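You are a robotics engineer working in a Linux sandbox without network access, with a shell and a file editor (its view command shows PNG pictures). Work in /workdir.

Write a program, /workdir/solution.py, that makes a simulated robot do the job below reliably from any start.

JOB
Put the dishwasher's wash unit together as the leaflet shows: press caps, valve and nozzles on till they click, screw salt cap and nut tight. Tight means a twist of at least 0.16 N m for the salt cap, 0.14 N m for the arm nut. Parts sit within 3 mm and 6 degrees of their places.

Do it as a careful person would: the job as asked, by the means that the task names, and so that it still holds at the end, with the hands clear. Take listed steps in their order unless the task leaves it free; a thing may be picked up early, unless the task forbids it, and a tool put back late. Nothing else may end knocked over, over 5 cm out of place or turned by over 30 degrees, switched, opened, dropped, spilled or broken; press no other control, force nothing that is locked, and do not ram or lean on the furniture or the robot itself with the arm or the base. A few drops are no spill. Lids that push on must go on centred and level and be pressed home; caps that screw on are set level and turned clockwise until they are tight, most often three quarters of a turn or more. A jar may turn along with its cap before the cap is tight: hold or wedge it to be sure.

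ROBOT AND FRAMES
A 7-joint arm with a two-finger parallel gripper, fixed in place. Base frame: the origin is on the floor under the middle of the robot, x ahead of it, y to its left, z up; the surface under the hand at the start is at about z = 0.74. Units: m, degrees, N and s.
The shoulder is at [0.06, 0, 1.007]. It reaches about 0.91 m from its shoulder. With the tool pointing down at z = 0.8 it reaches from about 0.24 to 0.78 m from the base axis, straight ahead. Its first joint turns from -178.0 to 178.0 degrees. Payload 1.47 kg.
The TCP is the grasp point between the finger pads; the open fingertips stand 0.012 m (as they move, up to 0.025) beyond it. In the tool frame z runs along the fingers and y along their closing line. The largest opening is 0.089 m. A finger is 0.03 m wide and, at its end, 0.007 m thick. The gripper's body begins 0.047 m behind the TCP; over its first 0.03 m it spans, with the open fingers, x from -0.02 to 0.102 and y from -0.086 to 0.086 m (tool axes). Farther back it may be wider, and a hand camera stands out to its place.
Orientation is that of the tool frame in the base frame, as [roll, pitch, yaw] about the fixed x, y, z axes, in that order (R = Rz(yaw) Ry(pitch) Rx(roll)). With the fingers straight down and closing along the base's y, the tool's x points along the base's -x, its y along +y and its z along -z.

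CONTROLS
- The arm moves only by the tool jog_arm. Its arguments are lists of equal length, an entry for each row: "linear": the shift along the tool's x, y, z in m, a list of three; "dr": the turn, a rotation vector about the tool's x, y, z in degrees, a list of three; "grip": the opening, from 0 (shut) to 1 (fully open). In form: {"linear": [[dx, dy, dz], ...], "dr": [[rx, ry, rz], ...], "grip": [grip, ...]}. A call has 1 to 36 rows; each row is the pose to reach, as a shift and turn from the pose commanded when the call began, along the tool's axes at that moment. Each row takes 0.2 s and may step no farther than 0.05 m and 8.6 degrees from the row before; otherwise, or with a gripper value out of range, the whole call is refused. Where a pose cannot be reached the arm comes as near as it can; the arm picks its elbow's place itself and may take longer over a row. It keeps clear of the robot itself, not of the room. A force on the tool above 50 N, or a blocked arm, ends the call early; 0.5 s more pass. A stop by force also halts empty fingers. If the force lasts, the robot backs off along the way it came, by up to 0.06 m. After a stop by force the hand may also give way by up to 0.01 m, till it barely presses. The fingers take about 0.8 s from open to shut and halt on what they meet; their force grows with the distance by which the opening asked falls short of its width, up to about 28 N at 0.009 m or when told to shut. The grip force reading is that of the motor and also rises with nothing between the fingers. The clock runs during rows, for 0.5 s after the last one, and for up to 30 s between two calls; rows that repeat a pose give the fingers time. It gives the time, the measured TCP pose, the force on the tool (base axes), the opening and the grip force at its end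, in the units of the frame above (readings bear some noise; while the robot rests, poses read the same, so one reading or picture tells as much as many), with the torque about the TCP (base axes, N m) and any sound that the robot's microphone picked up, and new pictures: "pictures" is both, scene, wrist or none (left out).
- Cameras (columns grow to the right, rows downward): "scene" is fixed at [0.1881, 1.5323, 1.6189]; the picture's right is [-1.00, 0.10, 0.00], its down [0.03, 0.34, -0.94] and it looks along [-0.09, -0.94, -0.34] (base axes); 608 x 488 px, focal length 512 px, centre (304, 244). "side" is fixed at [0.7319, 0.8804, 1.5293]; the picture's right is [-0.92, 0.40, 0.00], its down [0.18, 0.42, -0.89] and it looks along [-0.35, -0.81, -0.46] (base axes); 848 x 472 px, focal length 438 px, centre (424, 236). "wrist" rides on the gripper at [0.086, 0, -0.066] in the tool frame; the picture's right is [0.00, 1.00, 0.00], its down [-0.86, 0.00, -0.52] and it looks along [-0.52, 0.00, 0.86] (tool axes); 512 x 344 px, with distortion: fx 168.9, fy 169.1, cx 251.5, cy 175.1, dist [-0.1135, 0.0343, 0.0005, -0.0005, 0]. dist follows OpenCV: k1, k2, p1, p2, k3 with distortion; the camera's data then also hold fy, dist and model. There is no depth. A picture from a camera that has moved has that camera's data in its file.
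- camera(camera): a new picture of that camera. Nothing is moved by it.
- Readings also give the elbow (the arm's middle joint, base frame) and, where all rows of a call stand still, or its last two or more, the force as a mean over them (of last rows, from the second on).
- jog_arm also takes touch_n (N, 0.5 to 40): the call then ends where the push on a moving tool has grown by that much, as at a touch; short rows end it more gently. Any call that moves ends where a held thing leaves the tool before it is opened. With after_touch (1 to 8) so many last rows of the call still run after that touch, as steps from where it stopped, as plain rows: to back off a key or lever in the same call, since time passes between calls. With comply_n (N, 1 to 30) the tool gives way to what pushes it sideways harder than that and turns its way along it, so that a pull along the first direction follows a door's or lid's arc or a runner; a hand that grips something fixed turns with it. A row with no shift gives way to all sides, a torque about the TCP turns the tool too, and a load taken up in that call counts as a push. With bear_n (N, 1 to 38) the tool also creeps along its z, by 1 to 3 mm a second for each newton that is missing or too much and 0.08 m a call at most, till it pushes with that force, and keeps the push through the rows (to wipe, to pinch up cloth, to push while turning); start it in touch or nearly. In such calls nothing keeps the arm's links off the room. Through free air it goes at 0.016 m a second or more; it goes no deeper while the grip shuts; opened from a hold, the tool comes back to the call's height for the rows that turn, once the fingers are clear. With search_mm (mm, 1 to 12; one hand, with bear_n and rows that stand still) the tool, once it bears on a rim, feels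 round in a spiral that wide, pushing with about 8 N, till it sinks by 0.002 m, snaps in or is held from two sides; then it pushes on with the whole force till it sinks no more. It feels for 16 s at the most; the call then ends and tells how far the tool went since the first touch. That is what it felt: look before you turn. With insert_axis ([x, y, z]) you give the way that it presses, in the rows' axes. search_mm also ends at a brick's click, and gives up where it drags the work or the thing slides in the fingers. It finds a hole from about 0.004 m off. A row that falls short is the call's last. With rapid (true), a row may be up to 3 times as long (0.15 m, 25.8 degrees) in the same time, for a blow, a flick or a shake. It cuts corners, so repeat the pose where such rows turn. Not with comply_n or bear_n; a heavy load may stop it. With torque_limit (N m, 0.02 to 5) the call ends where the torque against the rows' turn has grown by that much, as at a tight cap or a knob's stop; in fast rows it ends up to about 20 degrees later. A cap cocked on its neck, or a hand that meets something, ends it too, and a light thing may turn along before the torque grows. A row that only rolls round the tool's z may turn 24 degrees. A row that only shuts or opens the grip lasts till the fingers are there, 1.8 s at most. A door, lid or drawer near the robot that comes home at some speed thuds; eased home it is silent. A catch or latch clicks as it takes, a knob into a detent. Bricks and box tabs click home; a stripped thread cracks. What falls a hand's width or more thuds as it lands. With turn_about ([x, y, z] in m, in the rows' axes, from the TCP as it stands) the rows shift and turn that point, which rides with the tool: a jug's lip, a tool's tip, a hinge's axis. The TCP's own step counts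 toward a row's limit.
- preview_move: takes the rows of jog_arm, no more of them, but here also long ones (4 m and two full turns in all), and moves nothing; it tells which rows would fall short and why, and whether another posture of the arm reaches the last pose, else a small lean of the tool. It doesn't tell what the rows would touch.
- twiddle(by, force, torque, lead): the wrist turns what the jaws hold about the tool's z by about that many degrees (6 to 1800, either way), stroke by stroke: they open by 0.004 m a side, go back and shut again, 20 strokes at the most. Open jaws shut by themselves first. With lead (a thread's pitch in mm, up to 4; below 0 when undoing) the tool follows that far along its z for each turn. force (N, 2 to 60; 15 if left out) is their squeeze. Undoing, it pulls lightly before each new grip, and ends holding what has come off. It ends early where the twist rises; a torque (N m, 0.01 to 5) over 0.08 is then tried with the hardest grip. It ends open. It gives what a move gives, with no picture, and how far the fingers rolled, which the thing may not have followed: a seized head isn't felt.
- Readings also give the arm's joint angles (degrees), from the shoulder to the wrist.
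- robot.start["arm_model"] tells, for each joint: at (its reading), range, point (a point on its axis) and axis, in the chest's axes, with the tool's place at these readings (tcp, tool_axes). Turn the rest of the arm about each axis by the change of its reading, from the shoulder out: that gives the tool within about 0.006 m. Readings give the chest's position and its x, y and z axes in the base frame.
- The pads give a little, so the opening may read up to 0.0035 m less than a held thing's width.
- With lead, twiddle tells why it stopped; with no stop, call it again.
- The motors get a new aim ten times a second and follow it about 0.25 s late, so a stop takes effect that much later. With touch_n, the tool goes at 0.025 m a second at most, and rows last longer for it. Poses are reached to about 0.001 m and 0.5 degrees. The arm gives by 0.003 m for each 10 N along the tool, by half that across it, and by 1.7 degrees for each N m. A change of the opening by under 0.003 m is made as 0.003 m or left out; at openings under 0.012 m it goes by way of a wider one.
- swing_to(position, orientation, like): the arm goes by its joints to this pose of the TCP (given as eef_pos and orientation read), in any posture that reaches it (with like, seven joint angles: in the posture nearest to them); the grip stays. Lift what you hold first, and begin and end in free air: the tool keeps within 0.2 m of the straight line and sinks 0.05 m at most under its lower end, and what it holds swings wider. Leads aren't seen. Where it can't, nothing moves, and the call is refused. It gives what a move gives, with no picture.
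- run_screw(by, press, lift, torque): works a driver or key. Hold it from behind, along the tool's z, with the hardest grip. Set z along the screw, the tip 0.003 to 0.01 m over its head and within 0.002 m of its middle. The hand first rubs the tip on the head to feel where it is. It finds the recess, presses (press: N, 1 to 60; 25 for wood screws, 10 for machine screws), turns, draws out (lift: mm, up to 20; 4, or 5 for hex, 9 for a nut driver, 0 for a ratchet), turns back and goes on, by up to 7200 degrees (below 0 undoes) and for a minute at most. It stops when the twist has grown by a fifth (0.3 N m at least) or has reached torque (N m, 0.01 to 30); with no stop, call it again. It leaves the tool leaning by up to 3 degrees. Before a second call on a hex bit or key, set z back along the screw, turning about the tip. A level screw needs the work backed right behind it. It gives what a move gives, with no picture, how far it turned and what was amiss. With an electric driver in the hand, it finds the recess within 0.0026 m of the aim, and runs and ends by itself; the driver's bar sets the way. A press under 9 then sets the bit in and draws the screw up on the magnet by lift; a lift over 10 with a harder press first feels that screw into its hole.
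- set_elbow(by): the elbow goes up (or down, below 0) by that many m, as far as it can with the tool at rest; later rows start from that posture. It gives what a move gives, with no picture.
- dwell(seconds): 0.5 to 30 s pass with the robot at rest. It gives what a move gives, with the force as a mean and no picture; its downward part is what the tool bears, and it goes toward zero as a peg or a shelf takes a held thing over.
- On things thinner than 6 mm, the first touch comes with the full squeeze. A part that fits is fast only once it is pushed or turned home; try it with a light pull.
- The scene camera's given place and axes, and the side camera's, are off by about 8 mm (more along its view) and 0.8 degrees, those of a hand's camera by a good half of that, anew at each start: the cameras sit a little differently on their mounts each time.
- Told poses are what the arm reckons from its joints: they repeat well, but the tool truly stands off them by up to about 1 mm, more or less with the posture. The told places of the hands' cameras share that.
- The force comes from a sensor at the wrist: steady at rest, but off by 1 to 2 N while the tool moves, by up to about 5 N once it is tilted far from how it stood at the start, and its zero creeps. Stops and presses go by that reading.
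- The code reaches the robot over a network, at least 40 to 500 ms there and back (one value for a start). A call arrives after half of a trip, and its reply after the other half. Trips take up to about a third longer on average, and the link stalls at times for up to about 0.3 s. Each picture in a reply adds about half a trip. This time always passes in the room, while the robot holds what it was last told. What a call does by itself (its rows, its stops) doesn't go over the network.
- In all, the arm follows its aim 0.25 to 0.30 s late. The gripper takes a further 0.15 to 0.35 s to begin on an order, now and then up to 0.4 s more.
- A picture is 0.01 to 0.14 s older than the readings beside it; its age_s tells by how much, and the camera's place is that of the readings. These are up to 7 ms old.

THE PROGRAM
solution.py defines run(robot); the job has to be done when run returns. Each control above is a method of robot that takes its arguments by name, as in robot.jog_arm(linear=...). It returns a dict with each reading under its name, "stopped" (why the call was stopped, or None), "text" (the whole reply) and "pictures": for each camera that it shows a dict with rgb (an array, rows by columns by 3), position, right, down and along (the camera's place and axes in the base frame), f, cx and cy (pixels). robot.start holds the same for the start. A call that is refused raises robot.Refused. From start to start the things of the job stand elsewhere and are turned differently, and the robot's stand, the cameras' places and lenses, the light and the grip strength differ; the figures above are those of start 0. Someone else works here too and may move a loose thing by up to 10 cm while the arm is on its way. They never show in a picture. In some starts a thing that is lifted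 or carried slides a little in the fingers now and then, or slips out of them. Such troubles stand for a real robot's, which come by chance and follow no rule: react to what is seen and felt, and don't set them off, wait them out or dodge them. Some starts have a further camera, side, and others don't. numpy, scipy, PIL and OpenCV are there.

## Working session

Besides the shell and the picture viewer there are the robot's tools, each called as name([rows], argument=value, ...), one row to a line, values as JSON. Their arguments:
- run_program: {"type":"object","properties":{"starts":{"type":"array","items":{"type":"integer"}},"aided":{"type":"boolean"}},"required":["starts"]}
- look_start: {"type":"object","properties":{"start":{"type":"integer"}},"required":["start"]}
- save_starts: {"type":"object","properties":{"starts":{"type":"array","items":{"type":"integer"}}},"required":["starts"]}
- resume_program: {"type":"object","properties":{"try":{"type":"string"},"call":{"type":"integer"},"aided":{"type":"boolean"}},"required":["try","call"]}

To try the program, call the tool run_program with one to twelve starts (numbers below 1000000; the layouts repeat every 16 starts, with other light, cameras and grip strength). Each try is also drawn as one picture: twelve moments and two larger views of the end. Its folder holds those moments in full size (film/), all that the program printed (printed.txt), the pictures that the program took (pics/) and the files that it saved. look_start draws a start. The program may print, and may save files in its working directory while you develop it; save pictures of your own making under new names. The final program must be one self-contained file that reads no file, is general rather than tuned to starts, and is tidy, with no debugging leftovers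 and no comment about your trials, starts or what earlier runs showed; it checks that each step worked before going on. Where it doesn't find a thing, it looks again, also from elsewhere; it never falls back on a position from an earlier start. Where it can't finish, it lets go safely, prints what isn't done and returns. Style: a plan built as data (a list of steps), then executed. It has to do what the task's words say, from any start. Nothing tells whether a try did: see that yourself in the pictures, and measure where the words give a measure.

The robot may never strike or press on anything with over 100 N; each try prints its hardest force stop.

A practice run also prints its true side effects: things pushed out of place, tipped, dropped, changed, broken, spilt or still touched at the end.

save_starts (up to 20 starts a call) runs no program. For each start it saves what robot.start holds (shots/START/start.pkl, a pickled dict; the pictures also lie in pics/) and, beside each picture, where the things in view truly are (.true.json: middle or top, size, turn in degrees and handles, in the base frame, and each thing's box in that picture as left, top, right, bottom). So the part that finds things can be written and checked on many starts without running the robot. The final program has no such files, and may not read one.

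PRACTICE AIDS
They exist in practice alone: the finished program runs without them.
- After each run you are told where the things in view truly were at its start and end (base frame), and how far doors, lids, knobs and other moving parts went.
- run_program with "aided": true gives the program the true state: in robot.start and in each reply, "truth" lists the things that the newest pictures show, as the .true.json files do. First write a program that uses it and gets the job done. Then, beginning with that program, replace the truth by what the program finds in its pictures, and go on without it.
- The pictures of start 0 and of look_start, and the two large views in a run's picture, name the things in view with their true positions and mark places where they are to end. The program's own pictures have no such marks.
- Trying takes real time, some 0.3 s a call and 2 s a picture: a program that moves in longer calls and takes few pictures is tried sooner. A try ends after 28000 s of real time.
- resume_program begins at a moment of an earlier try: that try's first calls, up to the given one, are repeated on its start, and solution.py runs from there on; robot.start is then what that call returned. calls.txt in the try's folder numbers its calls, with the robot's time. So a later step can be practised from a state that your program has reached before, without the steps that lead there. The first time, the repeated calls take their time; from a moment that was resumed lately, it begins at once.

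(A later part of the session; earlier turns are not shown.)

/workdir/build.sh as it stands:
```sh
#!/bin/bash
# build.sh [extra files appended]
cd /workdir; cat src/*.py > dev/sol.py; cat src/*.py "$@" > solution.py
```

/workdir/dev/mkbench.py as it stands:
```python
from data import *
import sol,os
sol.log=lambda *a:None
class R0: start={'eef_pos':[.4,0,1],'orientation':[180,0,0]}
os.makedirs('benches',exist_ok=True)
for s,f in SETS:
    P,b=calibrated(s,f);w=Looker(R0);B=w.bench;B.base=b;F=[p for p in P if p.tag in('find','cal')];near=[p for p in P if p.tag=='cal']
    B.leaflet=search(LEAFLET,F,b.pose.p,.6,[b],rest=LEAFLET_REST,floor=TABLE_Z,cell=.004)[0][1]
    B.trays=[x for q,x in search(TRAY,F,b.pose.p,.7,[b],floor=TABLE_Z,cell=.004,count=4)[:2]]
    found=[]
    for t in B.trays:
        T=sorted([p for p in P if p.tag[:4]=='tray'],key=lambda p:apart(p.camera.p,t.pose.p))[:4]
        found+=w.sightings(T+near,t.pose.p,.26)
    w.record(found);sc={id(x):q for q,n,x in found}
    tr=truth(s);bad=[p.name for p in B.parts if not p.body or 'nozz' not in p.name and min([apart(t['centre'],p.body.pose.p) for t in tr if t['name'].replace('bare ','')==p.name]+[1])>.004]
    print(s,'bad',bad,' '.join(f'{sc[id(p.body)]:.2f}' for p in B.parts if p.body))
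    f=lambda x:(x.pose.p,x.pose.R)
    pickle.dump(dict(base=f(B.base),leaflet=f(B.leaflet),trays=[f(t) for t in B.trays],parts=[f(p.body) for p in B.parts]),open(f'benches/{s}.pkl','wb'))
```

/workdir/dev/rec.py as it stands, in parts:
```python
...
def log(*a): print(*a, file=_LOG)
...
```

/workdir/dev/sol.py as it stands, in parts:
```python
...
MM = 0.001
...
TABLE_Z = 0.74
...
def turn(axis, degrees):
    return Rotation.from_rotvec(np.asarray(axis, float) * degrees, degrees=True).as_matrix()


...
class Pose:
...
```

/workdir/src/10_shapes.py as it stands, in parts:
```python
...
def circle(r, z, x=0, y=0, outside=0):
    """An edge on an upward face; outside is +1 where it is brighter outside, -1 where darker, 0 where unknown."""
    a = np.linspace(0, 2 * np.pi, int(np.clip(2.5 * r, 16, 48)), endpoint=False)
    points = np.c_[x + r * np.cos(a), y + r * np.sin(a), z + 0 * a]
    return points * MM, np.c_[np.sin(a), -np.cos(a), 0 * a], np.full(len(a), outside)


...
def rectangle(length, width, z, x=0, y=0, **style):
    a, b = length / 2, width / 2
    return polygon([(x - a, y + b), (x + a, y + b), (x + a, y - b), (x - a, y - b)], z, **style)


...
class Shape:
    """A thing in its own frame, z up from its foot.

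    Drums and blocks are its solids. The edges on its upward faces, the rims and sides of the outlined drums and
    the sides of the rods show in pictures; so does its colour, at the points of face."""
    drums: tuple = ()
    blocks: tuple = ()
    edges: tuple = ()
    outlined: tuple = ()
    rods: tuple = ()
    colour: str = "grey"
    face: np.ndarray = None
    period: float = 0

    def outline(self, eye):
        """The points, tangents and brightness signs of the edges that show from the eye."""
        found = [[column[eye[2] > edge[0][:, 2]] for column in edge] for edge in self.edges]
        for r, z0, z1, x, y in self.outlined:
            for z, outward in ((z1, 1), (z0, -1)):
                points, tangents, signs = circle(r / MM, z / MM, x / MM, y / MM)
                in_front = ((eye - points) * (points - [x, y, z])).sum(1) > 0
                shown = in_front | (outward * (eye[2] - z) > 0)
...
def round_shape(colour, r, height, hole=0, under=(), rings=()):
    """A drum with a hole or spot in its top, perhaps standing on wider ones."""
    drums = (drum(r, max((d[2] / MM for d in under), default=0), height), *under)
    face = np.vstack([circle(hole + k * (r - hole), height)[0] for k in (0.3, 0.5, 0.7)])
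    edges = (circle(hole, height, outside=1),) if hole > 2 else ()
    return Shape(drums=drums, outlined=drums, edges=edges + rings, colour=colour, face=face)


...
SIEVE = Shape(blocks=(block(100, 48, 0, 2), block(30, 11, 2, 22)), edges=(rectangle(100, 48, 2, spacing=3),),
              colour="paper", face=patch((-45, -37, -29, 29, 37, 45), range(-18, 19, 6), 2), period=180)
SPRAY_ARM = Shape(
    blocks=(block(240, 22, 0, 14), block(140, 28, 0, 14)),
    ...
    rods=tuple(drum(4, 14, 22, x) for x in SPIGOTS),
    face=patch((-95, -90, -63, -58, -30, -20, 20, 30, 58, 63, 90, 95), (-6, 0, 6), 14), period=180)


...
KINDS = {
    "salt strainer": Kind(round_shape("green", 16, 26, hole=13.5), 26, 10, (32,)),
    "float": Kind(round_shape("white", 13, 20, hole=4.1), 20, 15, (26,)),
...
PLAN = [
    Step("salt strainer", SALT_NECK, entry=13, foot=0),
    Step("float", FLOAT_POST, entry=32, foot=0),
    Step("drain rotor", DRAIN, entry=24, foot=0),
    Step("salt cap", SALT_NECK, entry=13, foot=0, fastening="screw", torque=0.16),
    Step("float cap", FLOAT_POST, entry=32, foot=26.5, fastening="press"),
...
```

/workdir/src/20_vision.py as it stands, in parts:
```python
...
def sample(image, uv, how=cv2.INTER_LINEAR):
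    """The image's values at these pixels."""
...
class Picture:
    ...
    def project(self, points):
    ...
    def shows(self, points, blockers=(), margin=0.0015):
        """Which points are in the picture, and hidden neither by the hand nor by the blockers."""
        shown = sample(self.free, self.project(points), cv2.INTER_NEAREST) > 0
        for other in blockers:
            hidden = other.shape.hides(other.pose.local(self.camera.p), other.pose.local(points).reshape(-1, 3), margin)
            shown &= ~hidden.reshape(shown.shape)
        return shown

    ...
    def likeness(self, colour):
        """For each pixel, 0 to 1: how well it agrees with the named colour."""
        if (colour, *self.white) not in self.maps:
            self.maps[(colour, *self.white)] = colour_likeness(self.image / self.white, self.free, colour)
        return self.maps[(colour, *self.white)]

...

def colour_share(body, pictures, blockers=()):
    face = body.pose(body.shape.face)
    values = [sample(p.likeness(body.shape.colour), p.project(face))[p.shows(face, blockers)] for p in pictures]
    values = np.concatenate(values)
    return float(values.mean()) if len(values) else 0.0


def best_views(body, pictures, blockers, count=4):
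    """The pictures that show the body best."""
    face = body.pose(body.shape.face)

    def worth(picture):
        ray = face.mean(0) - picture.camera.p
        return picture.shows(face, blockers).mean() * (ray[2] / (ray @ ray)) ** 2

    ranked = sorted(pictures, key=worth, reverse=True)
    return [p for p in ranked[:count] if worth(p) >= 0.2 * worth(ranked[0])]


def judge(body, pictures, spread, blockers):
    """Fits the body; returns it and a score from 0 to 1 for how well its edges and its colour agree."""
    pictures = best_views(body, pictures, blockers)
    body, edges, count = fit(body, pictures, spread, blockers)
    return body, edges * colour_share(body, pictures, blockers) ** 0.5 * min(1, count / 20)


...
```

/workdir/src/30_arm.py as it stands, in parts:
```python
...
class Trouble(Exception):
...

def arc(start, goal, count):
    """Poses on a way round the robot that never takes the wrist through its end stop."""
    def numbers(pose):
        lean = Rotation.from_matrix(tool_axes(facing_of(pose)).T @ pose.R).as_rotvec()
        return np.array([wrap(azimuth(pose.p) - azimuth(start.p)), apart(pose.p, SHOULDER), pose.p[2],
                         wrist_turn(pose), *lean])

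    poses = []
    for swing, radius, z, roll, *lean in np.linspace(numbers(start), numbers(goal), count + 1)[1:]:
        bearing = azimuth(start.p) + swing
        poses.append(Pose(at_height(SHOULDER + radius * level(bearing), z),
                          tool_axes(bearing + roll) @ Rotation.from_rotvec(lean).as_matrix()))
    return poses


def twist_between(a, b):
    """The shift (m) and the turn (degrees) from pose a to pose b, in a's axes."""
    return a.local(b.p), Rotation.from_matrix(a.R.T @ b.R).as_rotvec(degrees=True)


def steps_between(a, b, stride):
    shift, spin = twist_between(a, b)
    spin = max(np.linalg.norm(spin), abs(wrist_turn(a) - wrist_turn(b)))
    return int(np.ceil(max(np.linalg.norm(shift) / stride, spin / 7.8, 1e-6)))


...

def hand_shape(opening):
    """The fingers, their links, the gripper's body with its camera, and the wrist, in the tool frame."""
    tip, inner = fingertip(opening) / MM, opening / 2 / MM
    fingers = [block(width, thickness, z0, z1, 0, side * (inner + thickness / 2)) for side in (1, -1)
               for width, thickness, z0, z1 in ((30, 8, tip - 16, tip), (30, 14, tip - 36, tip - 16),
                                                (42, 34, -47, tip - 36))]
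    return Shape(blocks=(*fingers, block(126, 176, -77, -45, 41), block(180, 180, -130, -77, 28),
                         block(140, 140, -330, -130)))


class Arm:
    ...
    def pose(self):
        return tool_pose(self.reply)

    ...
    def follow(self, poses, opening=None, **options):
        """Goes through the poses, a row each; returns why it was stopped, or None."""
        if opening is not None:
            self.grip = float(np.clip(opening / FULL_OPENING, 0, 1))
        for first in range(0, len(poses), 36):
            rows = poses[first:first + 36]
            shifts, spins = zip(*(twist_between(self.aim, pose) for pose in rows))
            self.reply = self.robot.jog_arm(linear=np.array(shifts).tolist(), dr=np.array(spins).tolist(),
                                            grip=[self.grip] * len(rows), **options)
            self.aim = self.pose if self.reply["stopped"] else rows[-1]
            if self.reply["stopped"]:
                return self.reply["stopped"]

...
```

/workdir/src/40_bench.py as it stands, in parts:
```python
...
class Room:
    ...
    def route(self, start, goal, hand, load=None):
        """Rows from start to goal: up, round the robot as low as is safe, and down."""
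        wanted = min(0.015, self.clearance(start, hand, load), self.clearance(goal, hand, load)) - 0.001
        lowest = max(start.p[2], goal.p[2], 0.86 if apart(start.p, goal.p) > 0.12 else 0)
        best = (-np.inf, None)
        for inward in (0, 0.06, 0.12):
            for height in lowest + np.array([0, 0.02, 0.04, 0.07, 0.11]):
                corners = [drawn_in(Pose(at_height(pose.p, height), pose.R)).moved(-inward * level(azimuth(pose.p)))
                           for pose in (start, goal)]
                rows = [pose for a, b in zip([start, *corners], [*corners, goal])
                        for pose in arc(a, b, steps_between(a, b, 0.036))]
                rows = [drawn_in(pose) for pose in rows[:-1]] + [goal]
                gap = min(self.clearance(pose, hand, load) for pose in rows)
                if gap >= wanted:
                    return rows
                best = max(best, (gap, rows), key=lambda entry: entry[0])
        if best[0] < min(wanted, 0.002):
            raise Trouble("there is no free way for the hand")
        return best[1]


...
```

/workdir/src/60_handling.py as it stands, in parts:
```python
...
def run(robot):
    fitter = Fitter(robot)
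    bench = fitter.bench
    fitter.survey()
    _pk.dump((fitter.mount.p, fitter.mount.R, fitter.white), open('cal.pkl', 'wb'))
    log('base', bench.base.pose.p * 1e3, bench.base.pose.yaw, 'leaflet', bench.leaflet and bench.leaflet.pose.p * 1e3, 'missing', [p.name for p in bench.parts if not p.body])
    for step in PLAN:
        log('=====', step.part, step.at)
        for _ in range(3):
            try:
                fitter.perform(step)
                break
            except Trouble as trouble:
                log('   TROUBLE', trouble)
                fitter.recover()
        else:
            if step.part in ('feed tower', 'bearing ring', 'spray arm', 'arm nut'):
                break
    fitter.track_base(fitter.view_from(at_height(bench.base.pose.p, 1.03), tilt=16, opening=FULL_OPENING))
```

```bash
cd /workdir; python - <<'E'
s=open('src/10_shapes.py').read()
for a,b in (("    face: np.ndarray = None\n","    face: np.ndarray = None\n    ground: np.ndarray = None\n"),
 ("so does its colour, at the points of face.","so does its colour, at the points of face but not at those of ground."),
 ('''    face = np.vstack([circle(hole + k * (r - hole), height)[0] for k in (0.3, 0.5, 0.7)])
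''','''    face = np.vstack([circle(hole + k * (r - hole), height)[0] for k in (0.3, 0.5, 0.7)])
    ground = circle(drums[-1][0] / MM + 5, 0)[0]
'''),("colour=colour, face=face)","colour=colour, face=face, ground=ground)"),
 ('round_shape("green", 16, 26, hole=13.5)','round_shape("green", 15.8, 26, rings=(circle(13.3, 26, outside=1),))'),
 ("range(-18, 19, 6), 2), period=180)","range(-18, 19, 6), 2),\n              ground=rectangle(112, 60, 0)[0], period=180)"),
 ("(-6, 0, 6), 14), period=180)","(-6, 0, 6), 14),\n    ground=rectangle(252, 48, 0, spacing=10)[0], period=180)")):
    assert a in s,a
    s=s.replace(a,b)
open('src/10_shapes.py','w').write(s)
s=open('src/20_vision.py').read()
a=s.index('def colour_share(');b=s.index('def best_views(')
s=s[:a]+'''def colour_share(body, pictures, blockers=(), points=None):
    """How much of the body's colour shows at its face, or at other points of its frame."""
    points = body.pose(body.shape.face if points is None else points)
    values = [sample(p.likeness(body.shape.colour), p.project(points))[p.shows(points, blockers)] for p in pictures]
    values = np.concatenate(values)
    return float(values.mean()) if len(values) else 0.0


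'''+s[b:]
s=s.replace('''    return body, edges * colour_share(body, pictures, blockers) ** 0.5 * min(1, count / 20)
''','''    score = edges * colour_share(body, pictures, blockers) ** 0.5 * min(1, count / 20)
    if body.shape.ground is not None and body.pose.p[2] < TABLE_Z + 0.02:
        score *= 1 - 0.6 * colour_share(body, pictures, [body, *blockers], body.shape.ground) ** 2
    return body, score
''')
open('src/20_vision.py','w').write(s)
s=open('src/30_arm.py').read()
s=s.replace('''        for first in range(0, len(poses), 36):''','''        poses = [pose for a, b in zip([self.aim, *poses], poses) for pose in line(a, b, 0.048, 8.5)]
        for first in range(0, len(poses), 36):''')
a=s.index('def steps_between(');b=s.index('def hand_shape(')
s=s[:a]+'''def steps_between(a, b, stride, spin_stride):
    shift, spin = twist_between(a, b)
    return int(np.ceil(max(np.linalg.norm(shift) / stride, np.linalg.norm(spin) / spin_stride, 1e-6)))


def line(start, goal, stride=0.02, spin_stride=8.0):
    """Poses on the straight way from start to goal."""
    shift, spin = twist_between(start, goal)
    count = steps_between(start, goal, stride, spin_stride)
    return [start @ Pose(k * shift, turn(spin, k)) for k in np.arange(1, count + 1) / count]


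'''+s[b:]
s=s.replace('''def arc(start, goal, count):''','def arc(start, goal):').replace('''    poses = []
    for swing, radius, z, roll, *lean in np.linspace(numbers(start), numbers(goal), count + 1)[1:]:''','''    first, last = numbers(start), numbers(goal)
    swing, _, _, roll, *lean = last - first
    spin = np.hypot(swing + roll, np.degrees(np.linalg.norm(lean)))
    count = int(max(np.linalg.norm(goal.p - start.p) / 0.038, spin / 8.2, abs(roll) / 10)) + 1
    poses = []
    for swing, radius, z, roll, *lean in np.linspace(first, last, count + 1)[1:]:''')
open('src/30_arm.py','w').write(s)
s=open('src/40_bench.py').read()
s=s.replace("arc(a, b, steps_between(a, b, 0.036))","arc(a, b)")
open('src/40_bench.py','w').write(s)
E
./build.sh dev/rec.py; cd dev; python mkbench.py;  python mock.py 0 1 6 7 9 13
```

```text
0 bad [] 0.60 0.92 0.91 0.77 0.83 0.93 0.89 0.77 0.89 0.71 0.95 0.95 0.69 0.82 0.88 0.86 0.86 0.84 0.87 0.81
1 bad [] 0.78 0.99 0.94 0.71 0.83 0.96 0.89 0.92 0.81 0.82 0.90 0.98 0.76 0.85 0.97 0.91 0.90 0.90 0.96 0.94
13 bad [] 0.80 0.98 0.92 0.77 0.88 0.97 0.94 0.83 0.85 0.81 0.93 0.96 0.78 0.83 0.96 0.95 0.91 0.90 0.94 0.94
6 bad ['float cap'] 0.70 0.93 0.93 0.78 0.73 0.95 0.91 0.81 0.87 0.80 0.94 0.99 0.74 0.85 0.97 0.96 0.93 0.91 0.96 0.93
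7 bad [] 0.76 0.92 0.91 0.82 0.80 0.97 0.88 0.81 0.84 0.78 0.97 0.97 0.78 0.89 0.95 0.94 0.92 0.89 0.96 0.91
9 bad ['float cap'] 0.87 0.94 0.93 0.75 0.83 0.95 0.89 0.94 0.84 0.79 0.68 0.99 0.76 0.78 0.91 0.90 0.89 0.89 0.96 0.96
layout 0   salt strainer gap 30.3 tilt 20 x -8;   salt cap gap 12.1 tilt 5 x -2;
  sim 548 cpu 12
layout 1   salt strainer gap 30.7 tilt 10 x -4;   drain rotor gap 18.8 tilt 5 x -2;   float cap gap 18.9 tilt 0 x 5;   sump sieve gap 35.6 tilt 26 x 0;   blue nozzle gap 6.1 tilt 0 x 5;
  sim 562 cpu 12
layout 6   salt cap gap 29.7 tilt 32 x -12;   sump sieve gap 33.3 tilt 20 x 0;
  sim 545 cpu 10
layout 7   salt strainer gap 25.0 tilt 32 x -13;   salt cap gap 6.5 tilt 15 x -6;   sump sieve gap 32.9 tilt 10 x 0;   feed tower gap 21.7 tilt 5 x -2;
  sim 567 cpu 12
layout 9   salt strainer gap 20.6 tilt 10 x -4;   drain rotor gap 17.4 tilt 10 x -4;   salt cap gap 20.5 tilt 10 x -4;   float cap gap 18.1 tilt 10 x -4;   sump sieve gap 34.4 tilt 32 x 0;   sump sieve gap 21.3 tilt 5 x -2;   blue nozzle gap 1.5 tilt 5 x -11;   orange nozzle gap 5.8 tilt 15 x -6;
  sim 554 cpu 14
layout 13   salt cap gap 25.3 tilt 32 x -12;   sump sieve gap 35.1 tilt 15 x 0;   feed tower gap 25.2 tilt 5 x -2;
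  sim 561 cpu 10
```

```bash
cd /workdir; python - <<'E'
s=open('src/60_handling.py').read()
s=s.replace('''    for step in PLAN:
        log('=====',''','''    f = lambda x: x and (x.pose.p, x.pose.R)
    _pk.dump(dict(base=f(bench.base), leaflet=f(bench.leaflet), trays=[f(t) for t in bench.trays], parts=[f(p.body) for p in bench.parts]), open('bench.pkl', 'wb'))
    for step in PLAN:
        log('=====',''')
open('src/60_handling.py','w').write(s)
E
./build.sh dev/rec.py
```

```text
(no output)
```

run_program(starts=[2,3,4,5,8,9,10,11,12,14,15,16])

```text
start 2: the program ran to its end; ended at 1085 s after 501 calls; force stops 0; side effects: none; picture: runs/008_start2/film.png
truly, at the start (base frame, m): wash unit base middle [0.446, 0.346, 0.8], turned -121.0 degrees; fine filter middle [0.123, 0.557, 0.76], turned -33.0 degrees; coarse filter middle [0.195, 0.512, 0.767], turned -33.0 degrees; sump sieve middle [0.252, 0.713, 0.755], turned -33.0 degrees; drain rotor middle [0.17, 0.64, 0.756], turned -33.0 degrees; float middle [0.298, 0.547, 0.754], turned -33.0 degrees; salt strainer middle [0.738, 0.229, 0.757], turned -86.0 degrees; feed tower middle [0.693, 0.191, 0.765], turned -45.0 degrees; bearing ring middle [0.728, 0.144, 0.749], turned -131.0 degrees; bare spray arm middle [0.622, 0.219, 0.755], turned 45.0 degrees; drain cover middle [0.237, 0.597, 0.759], turned -33.0 degrees; check valve middle [0.259, 0.482, 0.757], turned -33.0 degrees; float cap middle [0.337, 0.623, 0.751], turned -33.0 degrees; salt cap middle [0.803, 0.18, 0.759], turned -45.0 degrees; arm nut middle [0.707, 0.085, 0.753], turned -45.0 degrees; nozzle middle [0.658, 0.141, 0.753], turned -45.0 degrees
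truly, at the end (base frame, m): wash unit base middle [0.446, 0.346, 0.8], turned -122.0 degrees; fine filter middle [0.441, 0.453, 0.796], turned -66.0 degrees; coarse filter middle [0.442, 0.452, 0.806], turned -60.0 degrees; sump sieve middle [0.356, 0.317, 0.791], turned 58.0 degrees; drain rotor middle [0.531, 0.404, 0.792], turned -72.0 degrees; float middle [0.473, 0.294, 0.79], turned -109.0 degrees; salt strainer middle [0.431, 0.242, 0.793], turned 168.0 degrees; feed tower middle [0.437, 0.352, 0.801], turned -18.0 degrees; bearing ring middle [0.437, 0.352, 0.827], turned -100.0 degrees; bare spray arm middle [0.437, 0.352, 0.843], turned 59.0 degrees; drain cover middle [0.531, 0.404, 0.796], turned -66.0 degrees; check valve middle [0.26, 0.492, 0.757], turned -38.0 degrees; float cap middle [0.473, 0.295, 0.814], turned -65.0 degrees; salt cap middle [0.431, 0.242, 0.797], turned -29.0 degrees; arm nut middle [0.721, 0.092, 0.753], turned -38.0 degrees; nozzle middle [0.658, 0.141, 0.753], turned -45.0 degrees

start 3: the program ran to its end; ended at 2226 s after 1003 calls; force stops 0; side effects: none; picture: runs/008_start3/film.png
truly, at the start (base frame, m): wash unit base middle [0.395, 0.393, 0.8], turned 116.0 degrees; fine filter middle [0.078, 0.622, 0.76], turned -45.0 degrees; coarse filter middle [0.138, 0.562, 0.767], turned -45.0 degrees; sump sieve middle [0.237, 0.746, 0.755], turned -45.0 degrees; drain rotor middle [0.141, 0.693, 0.756], turned -45.0 degrees; float middle [0.246, 0.574, 0.754], turned -45.0 degrees; salt strainer middle [0.786, 0.352, 0.753], turned 111.0 degrees; feed tower middle [0.658, 0.226, 0.765], turned -45.0 degrees; bearing ring middle [0.711, 0.166, 0.749], turned -45.0 degrees; bare spray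 arm middle [0.587, 0.255, 0.755], turned 45.0 degrees; drain cover middle [0.198, 0.636, 0.759], turned -45.0 degrees; check valve middle [0.194, 0.52, 0.757], turned -45.0 degrees; float cap middle [0.3, 0.64, 0.751], turned -45.0 degrees; salt cap middle [0.767, 0.216, 0.759], turned -45.0 degrees; arm nut middle [0.672, 0.12, 0.753], turned -45.0 degrees; nozzle middle [0.626, 0.191, 0.753], turned 123.0 degrees
truly, at the end (base frame, m): wash unit base middle [0.397, 0.391, 0.8], turned 116.0 degrees; fine filter middle [0.49, 0.339, 0.8], turned -94.0 degrees; coarse filter middle [0.491, 0.34, 0.81], turned -89.0 degrees; sump sieve middle [0.42, 0.484, 0.791], turned -63.0 degrees; drain rotor middle [0.401, 0.289, 0.792], turned -95.0 degrees; float middle [0.338, 0.396, 0.79], turned 14.0 degrees; salt strainer middle [0.317, 0.458, 0.793], turned 131.0 degrees; feed tower middle [0.406, 0.395, 0.801], turned -16.0 degrees; bare spray arm middle [0.406, 0.395, 0.843], turned 108.0 degrees; drain cover middle [0.401, 0.288, 0.796], turned -112.0 degrees; check valve middle [0.212, 0.6, 0.757], turned -45.0 degrees; float cap middle [0.338, 0.396, 0.814], turned -58.0 degrees; salt cap middle [0.316, 0.458, 0.797], turned -23.0 degrees; arm nut middle [0.405, 0.396, 0.858], turned 140.0 degrees; nozzle middle [0.574, 0.156, 0.753], turned -58.0 degrees; nozzle middle [0.625, 0.116, 0.753], turned -128.0 degrees

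start 4: the program ran to its end; ended at 4 s after 2 calls; force stops 0; side effects: none; picture: runs/008_start4/film.png
truly, at the start (base frame, m): wash unit base middle [0.43, 0.289, 0.8], turned -123.0 degrees; fine filter middle [0.094, 0.478, 0.76], turned -28.0 degrees; coarse filter middle [0.17, 0.438, 0.767], turned -28.0 degrees; sump sieve middle [0.21, 0.643, 0.755], turned -28.0 degrees; drain rotor middle [0.134, 0.564, 0.756], turned -28.0 degrees; float middle [0.269, 0.481, 0.754], turned -28.0 degrees; salt strainer middle [0.782, 0.215, 0.753], turned 61.0 degrees; feed tower middle [0.724, 0.119, 0.765], turned 41.0 degrees; bearing ring middle [0.612, -0.029, 0.749], turned -144.0 degrees; bare spray arm middle [0.587, 0.113, 0.755], turned 45.0 degrees; drain cover middle [0.205, 0.527, 0.759], turned -28.0 degrees; check valve middle [0.236, 0.414, 0.757], turned -28.0 degrees; float cap middle [0.302, 0.56, 0.751], turned -28.0 degrees; salt cap middle [0.767, 0.074, 0.759], turned -45.0 degrees; arm nut middle [0.672, -0.021, 0.753], turned -45.0 degrees; nozzle middle [0.578, 0.01, 0.753], turned 56.0 degrees
truly, at the end (base frame, m): wash unit base middle [0.43, 0.289, 0.8], turned -123.0 degrees; fine filter middle [0.094, 0.478, 0.76], turned -28.0 degrees; coarse filter middle [0.17, 0.438, 0.767], turned -28.0 degrees; sump sieve middle [0.21, 0.643, 0.755], turned -28.0 degrees; drain rotor middle [0.134, 0.564, 0.756], turned -28.0 degrees; float middle [0.269, 0.481, 0.754], turned -28.0 degrees; salt strainer middle [0.782, 0.215, 0.753], turned 61.0 degrees; feed tower middle [0.724, 0.119, 0.765], turned 41.0 degrees; bearing ring middle [0.612, -0.029, 0.749], turned -144.0 degrees; bare spray arm middle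 [0.587, 0.113, 0.755], turned 45.0 degrees; drain cover middle [0.205, 0.527, 0.759], turned -28.0 degrees; check valve middle [0.236, 0.414, 0.757], turned -28.0 degrees; float cap middle [0.302, 0.56, 0.751], turned -28.0 degrees; salt cap middle [0.767, 0.074, 0.759], turned -45.0 degrees; arm nut middle [0.672, -0.021, 0.753], turned -45.0 degrees; nozzle middle [0.578, 0.01, 0.753], turned 56.0 degrees

                 ~~~~~~~~~~~~~~^^^^^^^^^^^^^^^^^^^^^^^^^^^^^^^^^^^
  File "solution.py", line 966, in view_afar
    return self.view_from(at_height(SHOULDER + 0.55 * level(bearing), 1.13), tilt=25)
           ~~~~~~~~~~~~~~^^^^^^^^^^^^^^^^^^^^^^^^^^^^^^^^^^^^^^^^^^^^^^^^^^^^^^^^^^^^
  File "solution.py", line 962, in view_from
    self.arm.move(self.way_to(pose), opening)
    ~~~~~~~~~~~~~^^^^^^^^^^^^^^^^^^^^^^^^^^^^
  File "solution.py", line 777, in move
    raise Trouble(f"the arm did not get there ({stop or 'it fell short'})")
<run_path>.Trouble: the arm did not get there (it fell short)

start 5: the program ran to its end; ended at 4 s after 2 calls; force stops 0; side effects: none; picture: runs/008_start5/film.png
truly, at the start (base frame, m): wash unit base middle [0.419, 0.288, 0.8], turned 139.0 degrees; fine filter middle [0.081, 0.487, 0.76], turned -41.0 degrees; coarse filter middle [0.145, 0.431, 0.767], turned -41.0 degrees; sump sieve middle [0.231, 0.621, 0.755], turned -41.0 degrees; drain rotor middle [0.14, 0.562, 0.756], turned -41.0 degrees; float middle [0.252, 0.45, 0.754], turned -41.0 degrees; salt strainer middle [0.789, 0.22, 0.753], turned -31.0 degrees; feed tower middle [0.648, 0.259, 0.761], turned 27.0 degrees; bearing ring middle [0.54, 0.154, 0.745], turned 41.0 degrees; bare spray arm middle [0.587, 0.113, 0.755], turned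 45.0 degrees; drain cover middle [0.2, 0.509, 0.759], turned -41.0 degrees; check valve middle [0.205, 0.392, 0.757], turned -41.0 degrees; float cap middle [0.302, 0.52, 0.751], turned -41.0 degrees; salt cap middle [0.712, 0.12, 0.759], turned -155.0 degrees; arm nut middle [0.655, -0.017, 0.753], turned 160.0 degrees; nozzle middle [0.641, 0.035, 0.753], turned -23.0 degrees
truly, at the end (base frame, m): wash unit base middle [0.419, 0.288, 0.8], turned 139.0 degrees; fine filter middle [0.081, 0.487, 0.76], turned -41.0 degrees; coarse filter middle [0.145, 0.431, 0.767], turned -41.0 degrees; sump sieve middle [0.231, 0.621, 0.755], turned -41.0 degrees; drain rotor middle [0.14, 0.562, 0.756], turned -41.0 degrees; float middle [0.252, 0.45, 0.754], turned -41.0 degrees; salt strainer middle [0.789, 0.22, 0.753], turned -31.0 degrees; feed tower middle [0.648, 0.259, 0.761], turned 27.0 degrees; bearing ring middle [0.54, 0.154, 0.745], turned 41.0 degrees; bare spray arm middle [0.587, 0.113, 0.755], turned 45.0 degrees; drain cover middle [0.2, 0.509, 0.759], turned -41.0 degrees; check valve middle [0.205, 0.392, 0.757], turned -41.0 degrees; float cap middle [0.302, 0.52, 0.751], turned -41.0 degrees; salt cap middle [0.712, 0.12, 0.759], turned -155.0 degrees; arm nut middle [0.655, -0.017, 0.753], turned 160.0 degrees; nozzle middle [0.641, 0.035, 0.753], turned -23.0 degrees

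                 ~~~~~~~~~~~~~~^^^^^^^^^^^^^^^^^^^^^^^^^^^^^^^^^^^
  File "solution.py", line 966, in view_afar
    return self.view_from(at_height(SHOULDER + 0.55 * level(bearing), 1.13), tilt=25)
           ~~~~~~~~~~~~~~^^^^^^^^^^^^^^^^^^^^^^^^^^^^^^^^^^^^^^^^^^^^^^^^^^^^^^^^^^^^
  File "solution.py", line 962, in view_from
    self.arm.move(self.way_to(pose), opening)
    ~~~~~~~~~~~~~^^^^^^^^^^^^^^^^^^^^^^^^^^^^
  File "solution.py", line 777, in move
    raise Trouble(f"the arm did not get there ({stop or 'it fell short'})")
<run_path>.Trouble: the arm did not get there (it fell short)

start 8: the program ran to its end; ended at 1274 s after 568 calls; force stops 0; side effects: none; picture: runs/008_start8/film.png
truly, at the start (base frame, m): wash unit base middle [0.398, 0.301, 0.8], turned 44.0 degrees; fine filter middle [0.129, 0.502, 0.76], turned -41.0 degrees; coarse filter middle [0.194, 0.447, 0.767], turned -41.0 degrees; sump sieve middle [0.278, 0.638, 0.755], turned -41.0 degrees; drain rotor middle [0.187, 0.577, 0.756], turned -41.0 degrees; float middle [0.301, 0.467, 0.754], turned -41.0 degrees; salt strainer middle [0.753, 0.166, 0.757], turned -45.0 degrees; feed tower middle [0.82, 0.206, 0.761], turned -115.0 degrees; bearing ring middle [0.705, 0.089, 0.749], turned 0.0 degrees; bare spray arm middle [0.622, 0.149, 0.755], turned 45.0 degrees; drain cover middle [0.248, 0.525, 0.759], turned -41.0 degrees; check valve middle [0.254, 0.409, 0.757], turned -41.0 degrees; float cap middle [0.35, 0.537, 0.751], turned -41.0 degrees; salt cap middle [0.803, 0.11, 0.759], turned -45.0 degrees; arm nut middle [0.707, 0.014, 0.753], turned -45.0 degrees; nozzle middle [0.644, 0.069, 0.753], turned 8.0 degrees
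truly, at the end (base frame, m): wash unit base middle [0.398, 0.301, 0.8], turned 43.0 degrees; fine filter middle [0.376, 0.198, 0.796], turned -137.0 degrees; coarse filter middle [0.376, 0.198, 0.806], turned -82.0 degrees; sump sieve middle [0.493, 0.305, 0.791], turned -136.0 degrees; drain rotor middle [0.301, 0.267, 0.792], turned -70.0 degrees; float middle [0.386, 0.359, 0.79], turned -56.0 degrees; salt strainer middle [0.439, 0.398, 0.793], turned -10.0 degrees; feed tower middle [0.405, 0.294, 0.801], turned -95.0 degrees; bare spray arm middle [0.405, 0.294, 0.843], turned 14.0 degrees; drain cover middle [0.301, 0.267, 0.796], turned -18.0 degrees; check valve middle [0.341, 0.316, 0.793], turned 4.0 degrees; float cap middle [0.386, 0.358, 0.814], turned -55.0 degrees; salt cap middle [0.439, 0.398, 0.797], turned -33.0 degrees; arm nut middle [0.405, 0.294, 0.861], turned 72.0 degrees; nozzle middle [0.324, 0.224, 0.789], turned 44.0 degrees; nozzle middle [0.465, 0.344, 0.789], turned -148.0 degrees

start 9: the program ran to its end; ended at 907 s after 498 calls; force stops 0; side effects: none; picture: runs/008_start9/film.png
truly, at the start (base frame, m): wash unit base middle [0.467, 0.497, 0.8], turned 47.0 degrees; fine filter middle [0.025, 0.662, 0.76], turned -36.0 degrees; coarse filter middle [0.095, 0.612, 0.767], turned -36.0 degrees; sump sieve middle [0.162, 0.81, 0.755], turned -36.0 degrees; drain rotor middle [0.077, 0.742, 0.756], turned -36.0 degrees; float middle [0.199, 0.642, 0.754], turned -36.0 degrees; salt strainer middle [0.697, 0.303, 0.757], turned 20.0 degrees; feed tower middle [0.58, 0.405, 0.761], turned 56.0 degrees; bearing ring middle [0.675, 0.202, 0.749], turned -45.0 degrees; bare spray arm middle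 [0.551, 0.29, 0.755], turned 45.0 degrees; drain cover middle [0.142, 0.695, 0.759], turned -36.0 degrees; check valve middle [0.157, 0.58, 0.757], turned -36.0 degrees; salt cap middle [0.629, 0.262, 0.759], turned -102.0 degrees; arm nut middle [0.636, 0.156, 0.753], turned -45.0 degrees; nozzle middle [0.565, 0.18, 0.753], turned 41.0 degrees; nozzle middle [0.612, 0.188, 0.753], turned 46.0 degrees
truly, at the end (base frame, m): wash unit base middle [0.467, 0.497, 0.8], turned 47.0 degrees; fine filter middle [0.451, 0.392, 0.796], turned -128.0 degrees; coarse filter middle [0.451, 0.392, 0.806], turned -82.0 degrees; sump sieve middle [0.562, 0.508, 0.791], turned -133.0 degrees; drain rotor middle [0.372, 0.458, 0.792], turned -69.0 degrees; float middle [0.451, 0.553, 0.79], turned -58.0 degrees; feed tower middle [0.58, 0.405, 0.761], turned 56.0 degrees; bearing ring middle [0.675, 0.202, 0.749], turned -45.0 degrees; bare spray arm middle [0.551, 0.29, 0.755], turned 45.0 degrees; drain cover middle [0.372, 0.458, 0.796], turned -33.0 degrees; check valve middle [0.158, 0.592, 0.757], turned -26.0 degrees; float cap middle [0.451, 0.553, 0.814], turned -55.0 degrees; salt cap middle [0.502, 0.596, 0.797], turned 170.0 degrees; arm nut middle [0.636, 0.156, 0.753], turned -45.0 degrees; nozzle middle [0.565, 0.18, 0.753], turned 41.0 degrees; nozzle middle [0.612, 0.188, 0.753], turned 46.0 degrees

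start 10: the program ran to its end; ended at 1001 s after 496 calls; force stops 0; side effects: none; picture: runs/008_start10/film.png
truly, at the start (base frame, m): wash unit base middle [0.455, 0.397, 0.8], turned 30.0 degrees; fine filter middle [0.07, 0.542, 0.76], turned -36.0 degrees; coarse filter middle [0.138, 0.492, 0.767], turned -36.0 degrees; sump sieve middle [0.208, 0.688, 0.755], turned -36.0 degrees; drain rotor middle [0.122, 0.622, 0.756], turned -36.0 degrees; float middle [0.243, 0.52, 0.754], turned -36.0 degrees; salt strainer middle [0.681, 0.206, 0.757], turned -126.0 degrees; feed tower middle [0.658, 0.156, 0.765], turned -45.0 degrees; bearing ring middle [0.711, 0.096, 0.749], turned -45.0 degrees; bare spray arm middle [0.587, 0.184, 0.755], turned 45.0 degrees; drain cover middle [0.186, 0.574, 0.759], turned -36.0 degrees; check valve middle [0.201, 0.458, 0.757], turned -36.0 degrees; float cap middle [0.287, 0.593, 0.751], turned -36.0 degrees; salt cap middle [0.75, 0.146, 0.759], turned 62.0 degrees; arm nut middle [0.672, 0.05, 0.753], turned -45.0 degrees; nozzle middle [0.612, 0.139, 0.753], turned -176.0 degrees
truly, at the end (base frame, m): wash unit base middle [0.456, 0.396, 0.8], turned 30.0 degrees; fine filter middle [0.41, 0.299, 0.796], turned -144.0 degrees; coarse filter middle [0.41, 0.301, 0.806], turned -76.0 degrees; sump sieve middle [0.549, 0.378, 0.791], turned -150.0 degrees; drain rotor middle [0.354, 0.385, 0.792], turned -63.0 degrees; float middle [0.457, 0.453, 0.79], turned -60.0 degrees; salt strainer middle [0.518, 0.479, 0.793], turned -103.0 degrees; feed tower middle [0.461, 0.387, 0.801], turned -15.0 degrees; bearing ring middle [0.461, 0.387, 0.827], turned -4.0 degrees; bare spray arm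 middle [0.461, 0.387, 0.843], turned 30.0 degrees; drain cover middle [0.354, 0.385, 0.796], turned -40.0 degrees; check valve middle [0.191, 0.455, 0.757], turned -31.0 degrees; float cap middle [0.457, 0.454, 0.814], turned -56.0 degrees; salt cap middle [0.519, 0.48, 0.797], turned 74.0 degrees; arm nut middle [0.675, 0.043, 0.753], turned -42.0 degrees; nozzle middle [0.612, 0.139, 0.753], turned -176.0 degrees

start 11: the program ran to its end; ended at 1256 s after 630 calls; force stops 0; side effects: none; picture: runs/008_start11/film.png
truly, at the start (base frame, m): wash unit base middle [0.422, 0.444, 0.8], turned 38.0 degrees; fine filter middle [0.102, 0.611, 0.76], turned -47.0 degrees; coarse filter middle [0.161, 0.549, 0.767], turned -47.0 degrees; sump sieve middle [0.266, 0.729, 0.755], turned -47.0 degrees; drain rotor middle [0.168, 0.679, 0.756], turned -47.0 degrees; float middle [0.269, 0.557, 0.754], turned -47.0 degrees; salt strainer middle [0.78, 0.347, 0.753], turned -132.0 degrees; feed tower middle [0.677, 0.26, 0.765], turned -141.0 degrees; bearing ring middle [0.711, 0.166, 0.749], turned -45.0 degrees; bare spray arm middle [0.587, 0.255, 0.755], turned 45.0 degrees; drain cover middle [0.223, 0.621, 0.759], turned -47.0 degrees; check valve middle [0.216, 0.504, 0.757], turned -47.0 degrees; float cap middle [0.326, 0.621, 0.751], turned -47.0 degrees; salt cap middle [0.767, 0.216, 0.759], turned -45.0 degrees; arm nut middle [0.672, 0.12, 0.753], turned -45.0 degrees; nozzle middle [0.598, 0.12, 0.753], turned 112.0 degrees
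truly, at the end (base frame, m): wash unit base middle [0.421, 0.444, 0.8], turned 38.0 degrees; fine filter middle [0.388, 0.343, 0.796], turned -147.0 degrees; coarse filter middle [0.388, 0.343, 0.806], turned -85.0 degrees; sump sieve middle [0.514, 0.438, 0.794], turned -142.0 degrees; drain rotor middle [0.322, 0.419, 0.792], turned -70.0 degrees; float middle [0.414, 0.502, 0.79], turned -61.0 degrees; salt strainer middle [0.471, 0.537, 0.793], turned -105.0 degrees; feed tower middle [0.427, 0.435, 0.801], turned -173.0 degrees; bare spray arm middle [0.427, 0.436, 0.843], turned 67.0 degrees; drain cover middle [0.321, 0.419, 0.796], turned -36.0 degrees; check valve middle [0.218, 0.515, 0.757], turned -31.0 degrees; float cap middle [0.414, 0.502, 0.814], turned -60.0 degrees; salt cap middle [0.471, 0.536, 0.797], turned -27.0 degrees; arm nut middle [0.427, 0.436, 0.861], turned 69.0 degrees; nozzle middle [0.332, 0.383, 0.789], turned 167.0 degrees; nozzle middle [0.386, 0.4, 0.788], turned -64.0 degrees

start 12: the program ran to its end; ended at 1424 s after 694 calls; force stops 0; side effects: none; picture: runs/008_start12/film.png
truly, at the start (base frame, m): wash unit base middle [0.453, 0.303, 0.8], turned -116.0 degrees; fine filter middle [0.059, 0.48, 0.76], turned -37.0 degrees; coarse filter middle [0.126, 0.429, 0.767], turned -37.0 degrees; sump sieve middle [0.2, 0.624, 0.755], turned -37.0 degrees; drain rotor middle [0.113, 0.559, 0.756], turned -37.0 degrees; float middle [0.232, 0.455, 0.754], turned -37.0 degrees; salt strainer middle [0.707, 0.161, 0.757], turned -159.0 degrees; feed tower middle [0.743, 0.073, 0.765], turned -160.0 degrees; bearing ring middle [0.702, 0.025, 0.749], turned -46.0 degrees; bare spray arm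 middle [0.58, 0.116, 0.755], turned 44.0 degrees; drain cover middle [0.176, 0.51, 0.759], turned -37.0 degrees; check valve middle [0.188, 0.394, 0.757], turned -37.0 degrees; float cap middle [0.277, 0.527, 0.751], turned -37.0 degrees; salt cap middle [0.838, 0.165, 0.755], turned 167.0 degrees; arm nut middle [0.628, 0.082, 0.753], turned 116.0 degrees; nozzle middle [0.613, 0.038, 0.753], turned -46.0 degrees
truly, at the end (base frame, m): wash unit base middle [0.454, 0.302, 0.8], turned -116.0 degrees; fine filter middle [0.08, 0.491, 0.76], turned -38.0 degrees; coarse filter middle [0.44, 0.405, 0.803], turned -71.0 degrees; sump sieve middle [0.368, 0.265, 0.791], turned 64.0 degrees; drain rotor middle [0.532, 0.369, 0.792], turned -94.0 degrees; float middle [0.485, 0.254, 0.79], turned -105.0 degrees; salt strainer middle [0.45, 0.198, 0.793], turned -148.0 degrees; feed tower middle [0.444, 0.307, 0.801], turned -127.0 degrees; bearing ring middle [0.444, 0.307, 0.827], turned -7.0 degrees; bare spray arm middle [0.445, 0.306, 0.843], turned 64.0 degrees; drain cover middle [0.532, 0.369, 0.796], turned -76.0 degrees; check valve middle [0.178, 0.389, 0.757], turned -32.0 degrees; float cap middle [0.287, 0.53, 0.751], turned -38.0 degrees; salt cap middle [0.45, 0.198, 0.797], turned 173.0 degrees; arm nut middle [0.636, 0.087, 0.753], turned 113.0 degrees; nozzle middle [0.613, 0.038, 0.753], turned -46.0 degrees

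start 14: the program ran to its end; ended at 865 s after 436 calls; force stops 0; side effects: none; picture: runs/008_start14/film.png
truly, at the start (base frame, m): wash unit base middle [0.378, 0.313, 0.8], turned -44.0 degrees; fine filter middle [0.082, 0.539, 0.76], turned -26.0 degrees; coarse filter middle [0.159, 0.503, 0.767], turned -26.0 degrees; sump sieve middle [0.191, 0.709, 0.755], turned -26.0 degrees; drain rotor middle [0.119, 0.627, 0.756], turned -26.0 degrees; float middle [0.257, 0.55, 0.754], turned -26.0 degrees; salt strainer middle [0.704, 0.22, 0.757], turned 45.0 degrees; feed tower middle [0.672, 0.139, 0.765], turned 28.0 degrees; bearing ring middle [0.711, 0.095, 0.749], turned -45.0 degrees; bare spray arm middle [0.587, 0.184, 0.755], turned 45.0 degrees; drain cover middle [0.191, 0.592, 0.759], turned -26.0 degrees; check valve middle [0.226, 0.481, 0.757], turned -26.0 degrees; float cap middle [0.286, 0.63, 0.751], turned -26.0 degrees; salt cap middle [0.835, 0.24, 0.755], turned -122.0 degrees; arm nut middle [0.672, 0.049, 0.753], turned -45.0 degrees; nozzle middle [0.564, 0.245, 0.749], turned -148.0 degrees
truly, at the end (base frame, m): wash unit base middle [0.372, 0.308, 0.8], turned -44.0 degrees; fine filter middle [0.267, 0.327, 0.8], turned -56.0 degrees; coarse filter middle [0.267, 0.326, 0.81], turned -48.0 degrees; sump sieve middle [0.381, 0.214, 0.791], turned 136.0 degrees; drain rotor middle [0.333, 0.404, 0.792], turned -55.0 degrees; float middle [0.428, 0.323, 0.79], turned -55.0 degrees; salt strainer middle [0.47, 0.272, 0.793], turned 60.0 degrees; feed tower middle [0.365, 0.301, 0.801], turned 60.0 degrees; bearing ring middle [0.365, 0.301, 0.827], turned -8.0 degrees; bare spray arm middle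 [0.365, 0.301, 0.843], turned -44.0 degrees; drain cover middle [0.334, 0.404, 0.796], turned -47.0 degrees; check valve middle [0.225, 0.492, 0.757], turned -33.0 degrees; float cap middle [0.428, 0.323, 0.814], turned -55.0 degrees; salt cap middle [0.47, 0.271, 0.797], turned -111.0 degrees; arm nut middle [0.672, 0.042, 0.753], turned -41.0 degrees; nozzle middle [0.564, 0.245, 0.749], turned -148.0 degrees

start 15: the program ran to its end; ended at 1052 s after 508 calls; force stops 0; side effects: none; picture: runs/008_start15/film.png
truly, at the start (base frame, m): wash unit base middle [0.402, 0.34, 0.8], turned -159.0 degrees; fine filter middle [0.043, 0.514, 0.76], turned -33.0 degrees; coarse filter middle [0.114, 0.468, 0.767], turned -33.0 degrees; sump sieve middle [0.173, 0.668, 0.755], turned -33.0 degrees; drain rotor middle [0.091, 0.596, 0.756], turned -33.0 degrees; float middle [0.217, 0.502, 0.754], turned -33.0 degrees; salt strainer middle [0.783, 0.174, 0.753], turned 36.0 degrees; feed tower middle [0.654, 0.18, 0.765], turned 48.0 degrees; bearing ring middle [0.675, 0.06, 0.749], turned -45.0 degrees; bare spray arm middle [0.552, 0.149, 0.755], turned 45.0 degrees; drain cover middle [0.158, 0.553, 0.759], turned -33.0 degrees; check valve middle [0.178, 0.438, 0.757], turned -33.0 degrees; float cap middle [0.257, 0.577, 0.751], turned -33.0 degrees; salt cap middle [0.711, 0.109, 0.759], turned -21.0 degrees; arm nut middle [0.636, 0.014, 0.753], turned -45.0 degrees; nozzle middle [0.61, 0.051, 0.753], turned -59.0 degrees
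truly, at the end (base frame, m): wash unit base middle [0.396, 0.334, 0.8], turned -159.0 degrees; fine filter middle [0.456, 0.423, 0.796], turned -77.0 degrees; coarse filter middle [0.456, 0.422, 0.806], turned -70.0 degrees; sump sieve middle [0.306, 0.365, 0.791], turned 22.0 degrees; drain rotor middle [0.499, 0.33, 0.792], turned -84.0 degrees; float middle [0.386, 0.277, 0.79], turned -137.0 degrees; salt strainer middle [0.322, 0.26, 0.793], turned 50.0 degrees; feed tower middle [0.392, 0.344, 0.801], turned 77.0 degrees; bare spray arm middle [0.392, 0.343, 0.843], turned 21.0 degrees; drain cover middle [0.499, 0.33, 0.796], turned -76.0 degrees; check valve middle [0.167, 0.435, 0.757], turned -30.0 degrees; float cap middle [0.386, 0.277, 0.814], turned -64.0 degrees; salt cap middle [0.322, 0.26, 0.797], turned -8.0 degrees; arm nut middle [0.635, 0.007, 0.753], turned -45.0 degrees; nozzle middle [0.61, 0.051, 0.753], turned -59.0 degrees; nozzle middle [0.541, 0.053, 0.753], turned -45.0 degrees

start 16: the program ran to its end; ended at 1082 s after 503 calls; force stops 0; side effects: none; picture: runs/008_start16/film.png
truly, at the start (base frame, m): wash unit base middle [0.498, -0.148, 0.8], turned 92.0 degrees; fine filter middle [0.33, 0.218, 0.76], turned -82.0 degrees; coarse filter middle [0.341, 0.133, 0.767], turned -82.0 degrees; sump sieve middle [0.531, 0.22, 0.755], turned -82.0 degrees; drain rotor middle [0.423, 0.236, 0.756], turned -82.0 degrees; float middle [0.435, 0.078, 0.754], turned -82.0 degrees; salt strainer middle [0.662, -0.522, 0.753], turned 114.0 degrees; feed tower middle [0.511, -0.464, 0.765], turned 85.0 degrees; bearing ring middle [0.47, -0.535, 0.749], turned -90.0 degrees; bare spray arm middle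 [0.445, -0.385, 0.755], turned 0.0 degrees; drain cover middle [0.434, 0.156, 0.759], turned -82.0 degrees; check valve middle [0.361, 0.065, 0.757], turned -82.0 degrees; float cap middle [0.518, 0.097, 0.751], turned -82.0 degrees; salt cap middle [0.545, -0.54, 0.759], turned -90.0 degrees; arm nut middle [0.41, -0.54, 0.753], turned -90.0 degrees; nozzle middle [0.399, -0.476, 0.753], turned 31.0 degrees
truly, at the end (base frame, m): wash unit base middle [0.496, -0.149, 0.8], turned 93.0 degrees; fine filter middle [0.561, -0.235, 0.799], turned -146.0 degrees; coarse filter middle [0.561, -0.235, 0.809], turned -133.0 degrees; sump sieve middle [0.555, -0.075, 0.791], turned -88.0 degrees; drain rotor middle [0.458, -0.245, 0.792], turned -138.0 degrees; float middle [0.445, -0.122, 0.79], turned 93.0 degrees; salt strainer middle [0.449, -0.056, 0.793], turned 145.0 degrees; feed tower middle [0.506, -0.149, 0.801], turned 113.0 degrees; bare spray arm middle [0.506, -0.149, 0.843], turned 93.0 degrees; drain cover middle [0.459, -0.245, 0.796], turned -136.0 degrees; check valve middle [0.406, 0.098, 0.757], turned -89.0 degrees; float cap middle [0.445, -0.122, 0.814], turned -112.0 degrees; salt cap middle [0.449, -0.055, 0.797], turned -72.0 degrees; arm nut middle [0.428, -0.547, 0.753], turned -71.0 degrees; nozzle middle [0.399, -0.476, 0.753], turned 31.0 degrees; nozzle middle [0.413, -0.428, 0.753], turned -80.0 degrees
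```

```bash
cd /workdir
for s in 2 3 8 9 10 11 12 14 15 16; do cp runs/008_start$s/bench.pkl dev/benches/$((s%16)).pkl; echo "--- $s $(tail -1 runs/008_start$s/log.txt)"; awk '/^=====/{name=$2" "$3} /TROUBLE|SLID|NO CLICK|NOT TIGHT|Error/{print name":"$0}' runs/008_start$s/log.txt | sed -E 's/ +/ /g; s/(SLID 0.[0-9]{4})[0-9]*/\1/' | uniq -c | cut -c6-130 | head -9; done; cat runs/008_start4/log.txt | head -3 | cut -c1-400
```

```text
--- 2 real 2249 cpu 82 calls 501
 3 check valve: TROUBLE the check valve does not go onto its seat
 2 arm nut: TROUBLE the arm nut does not go onto its seat
 1 arm nut: TROUBLE the arm nut does not stay in its place
--- 3 real 6363 cpu 98 calls 1003
 2 float (30,: TROUBLE the fingers met something beside the float
 3 check valve: TROUBLE the check valve does not go onto its seat
 1 sump sieve: SLID 0.0020
12 blue nozzle: TROUBLE the blue nozzle does not go onto its seat
 2 orange nozzle: NO CLICK
--- 8 real 2587 cpu 78 calls 568
 1 check valve: TROUBLE the check valve does not go onto its seat
 1 arm nut: NOT TIGHT
 4 blue nozzle: NO CLICK
 2 orange nozzle: NO CLICK
--- 9 real 1497 cpu 90 calls 498
 3 check valve: TROUBLE the check valve does not go onto its seat
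 1 sump sieve: TROUBLE the arm did not get there (stopped in row 6: the held thing left the tool; the commanded pose is now t
 3 feed tower: TROUBLE the feed tower does not stay in its place
--- 10 real 2248 cpu 76 calls 496
 1 drain cover: TROUBLE the fingers met something beside the drain cover
 3 check valve: TROUBLE the check valve does not go onto its seat
 3 arm nut: TROUBLE the arm nut does not go onto its seat
--- 11 real 2531 cpu 85 calls 630
 3 check valve: TROUBLE the check valve does not go onto its seat
 1 arm nut: NOT TIGHT
 4 blue nozzle: NO CLICK
 2 orange nozzle: NO CLICK
--- 12 real 3230 cpu 77 calls 694
 3 float cap: TROUBLE the float cap does not go onto its seat
 3 fine filter: TROUBLE the fine filter does not go onto its seat
 3 check valve: TROUBLE the check valve does not go onto its seat
 1 bearing ring: SLID 0.0023
 3 arm nut: TROUBLE the arm nut does not go onto its seat
--- 14 real 1624 cpu 73 calls 436
 3 check valve: TROUBLE the check valve does not go onto its seat
 1 arm nut: TROUBLE the arm nut does not go onto its seat
 2 arm nut: TROUBLE the base is not where it was
--- 15 real 2367 cpu 76 calls 508
 3 check valve: TROUBLE the check valve does not go onto its seat
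 3 arm nut: TROUBLE the arm nut does not go onto its seat
--- 16 real 2364 cpu 82 calls 503
 1 float (30,: TROUBLE the fingers met something beside the float
 3 check valve: TROUBLE the check valve does not go onto its seat
 3 arm nut: TROUBLE the arm nut does not go onto its seat
  #1 t1 jog_arm 3  p[409.9, -24.1, 1100.4] F[-0.1, 0.2, 0.1] Tz0.00 w88.7/0 j3,7 -48,-149
  #2 t4 jog_arm 26  p[458.4, -27.3, 1099.8] F[-0.4, 0.2, 0.2] Tz0.02 w88.7/0 j3,7 -32,-175 out of reach, approached as far as the arm can: row 9 (row 9: the arm would meet the robot's body; short by 0.005 m and 6.0 degrees)
Traceback (most recent call last):
```

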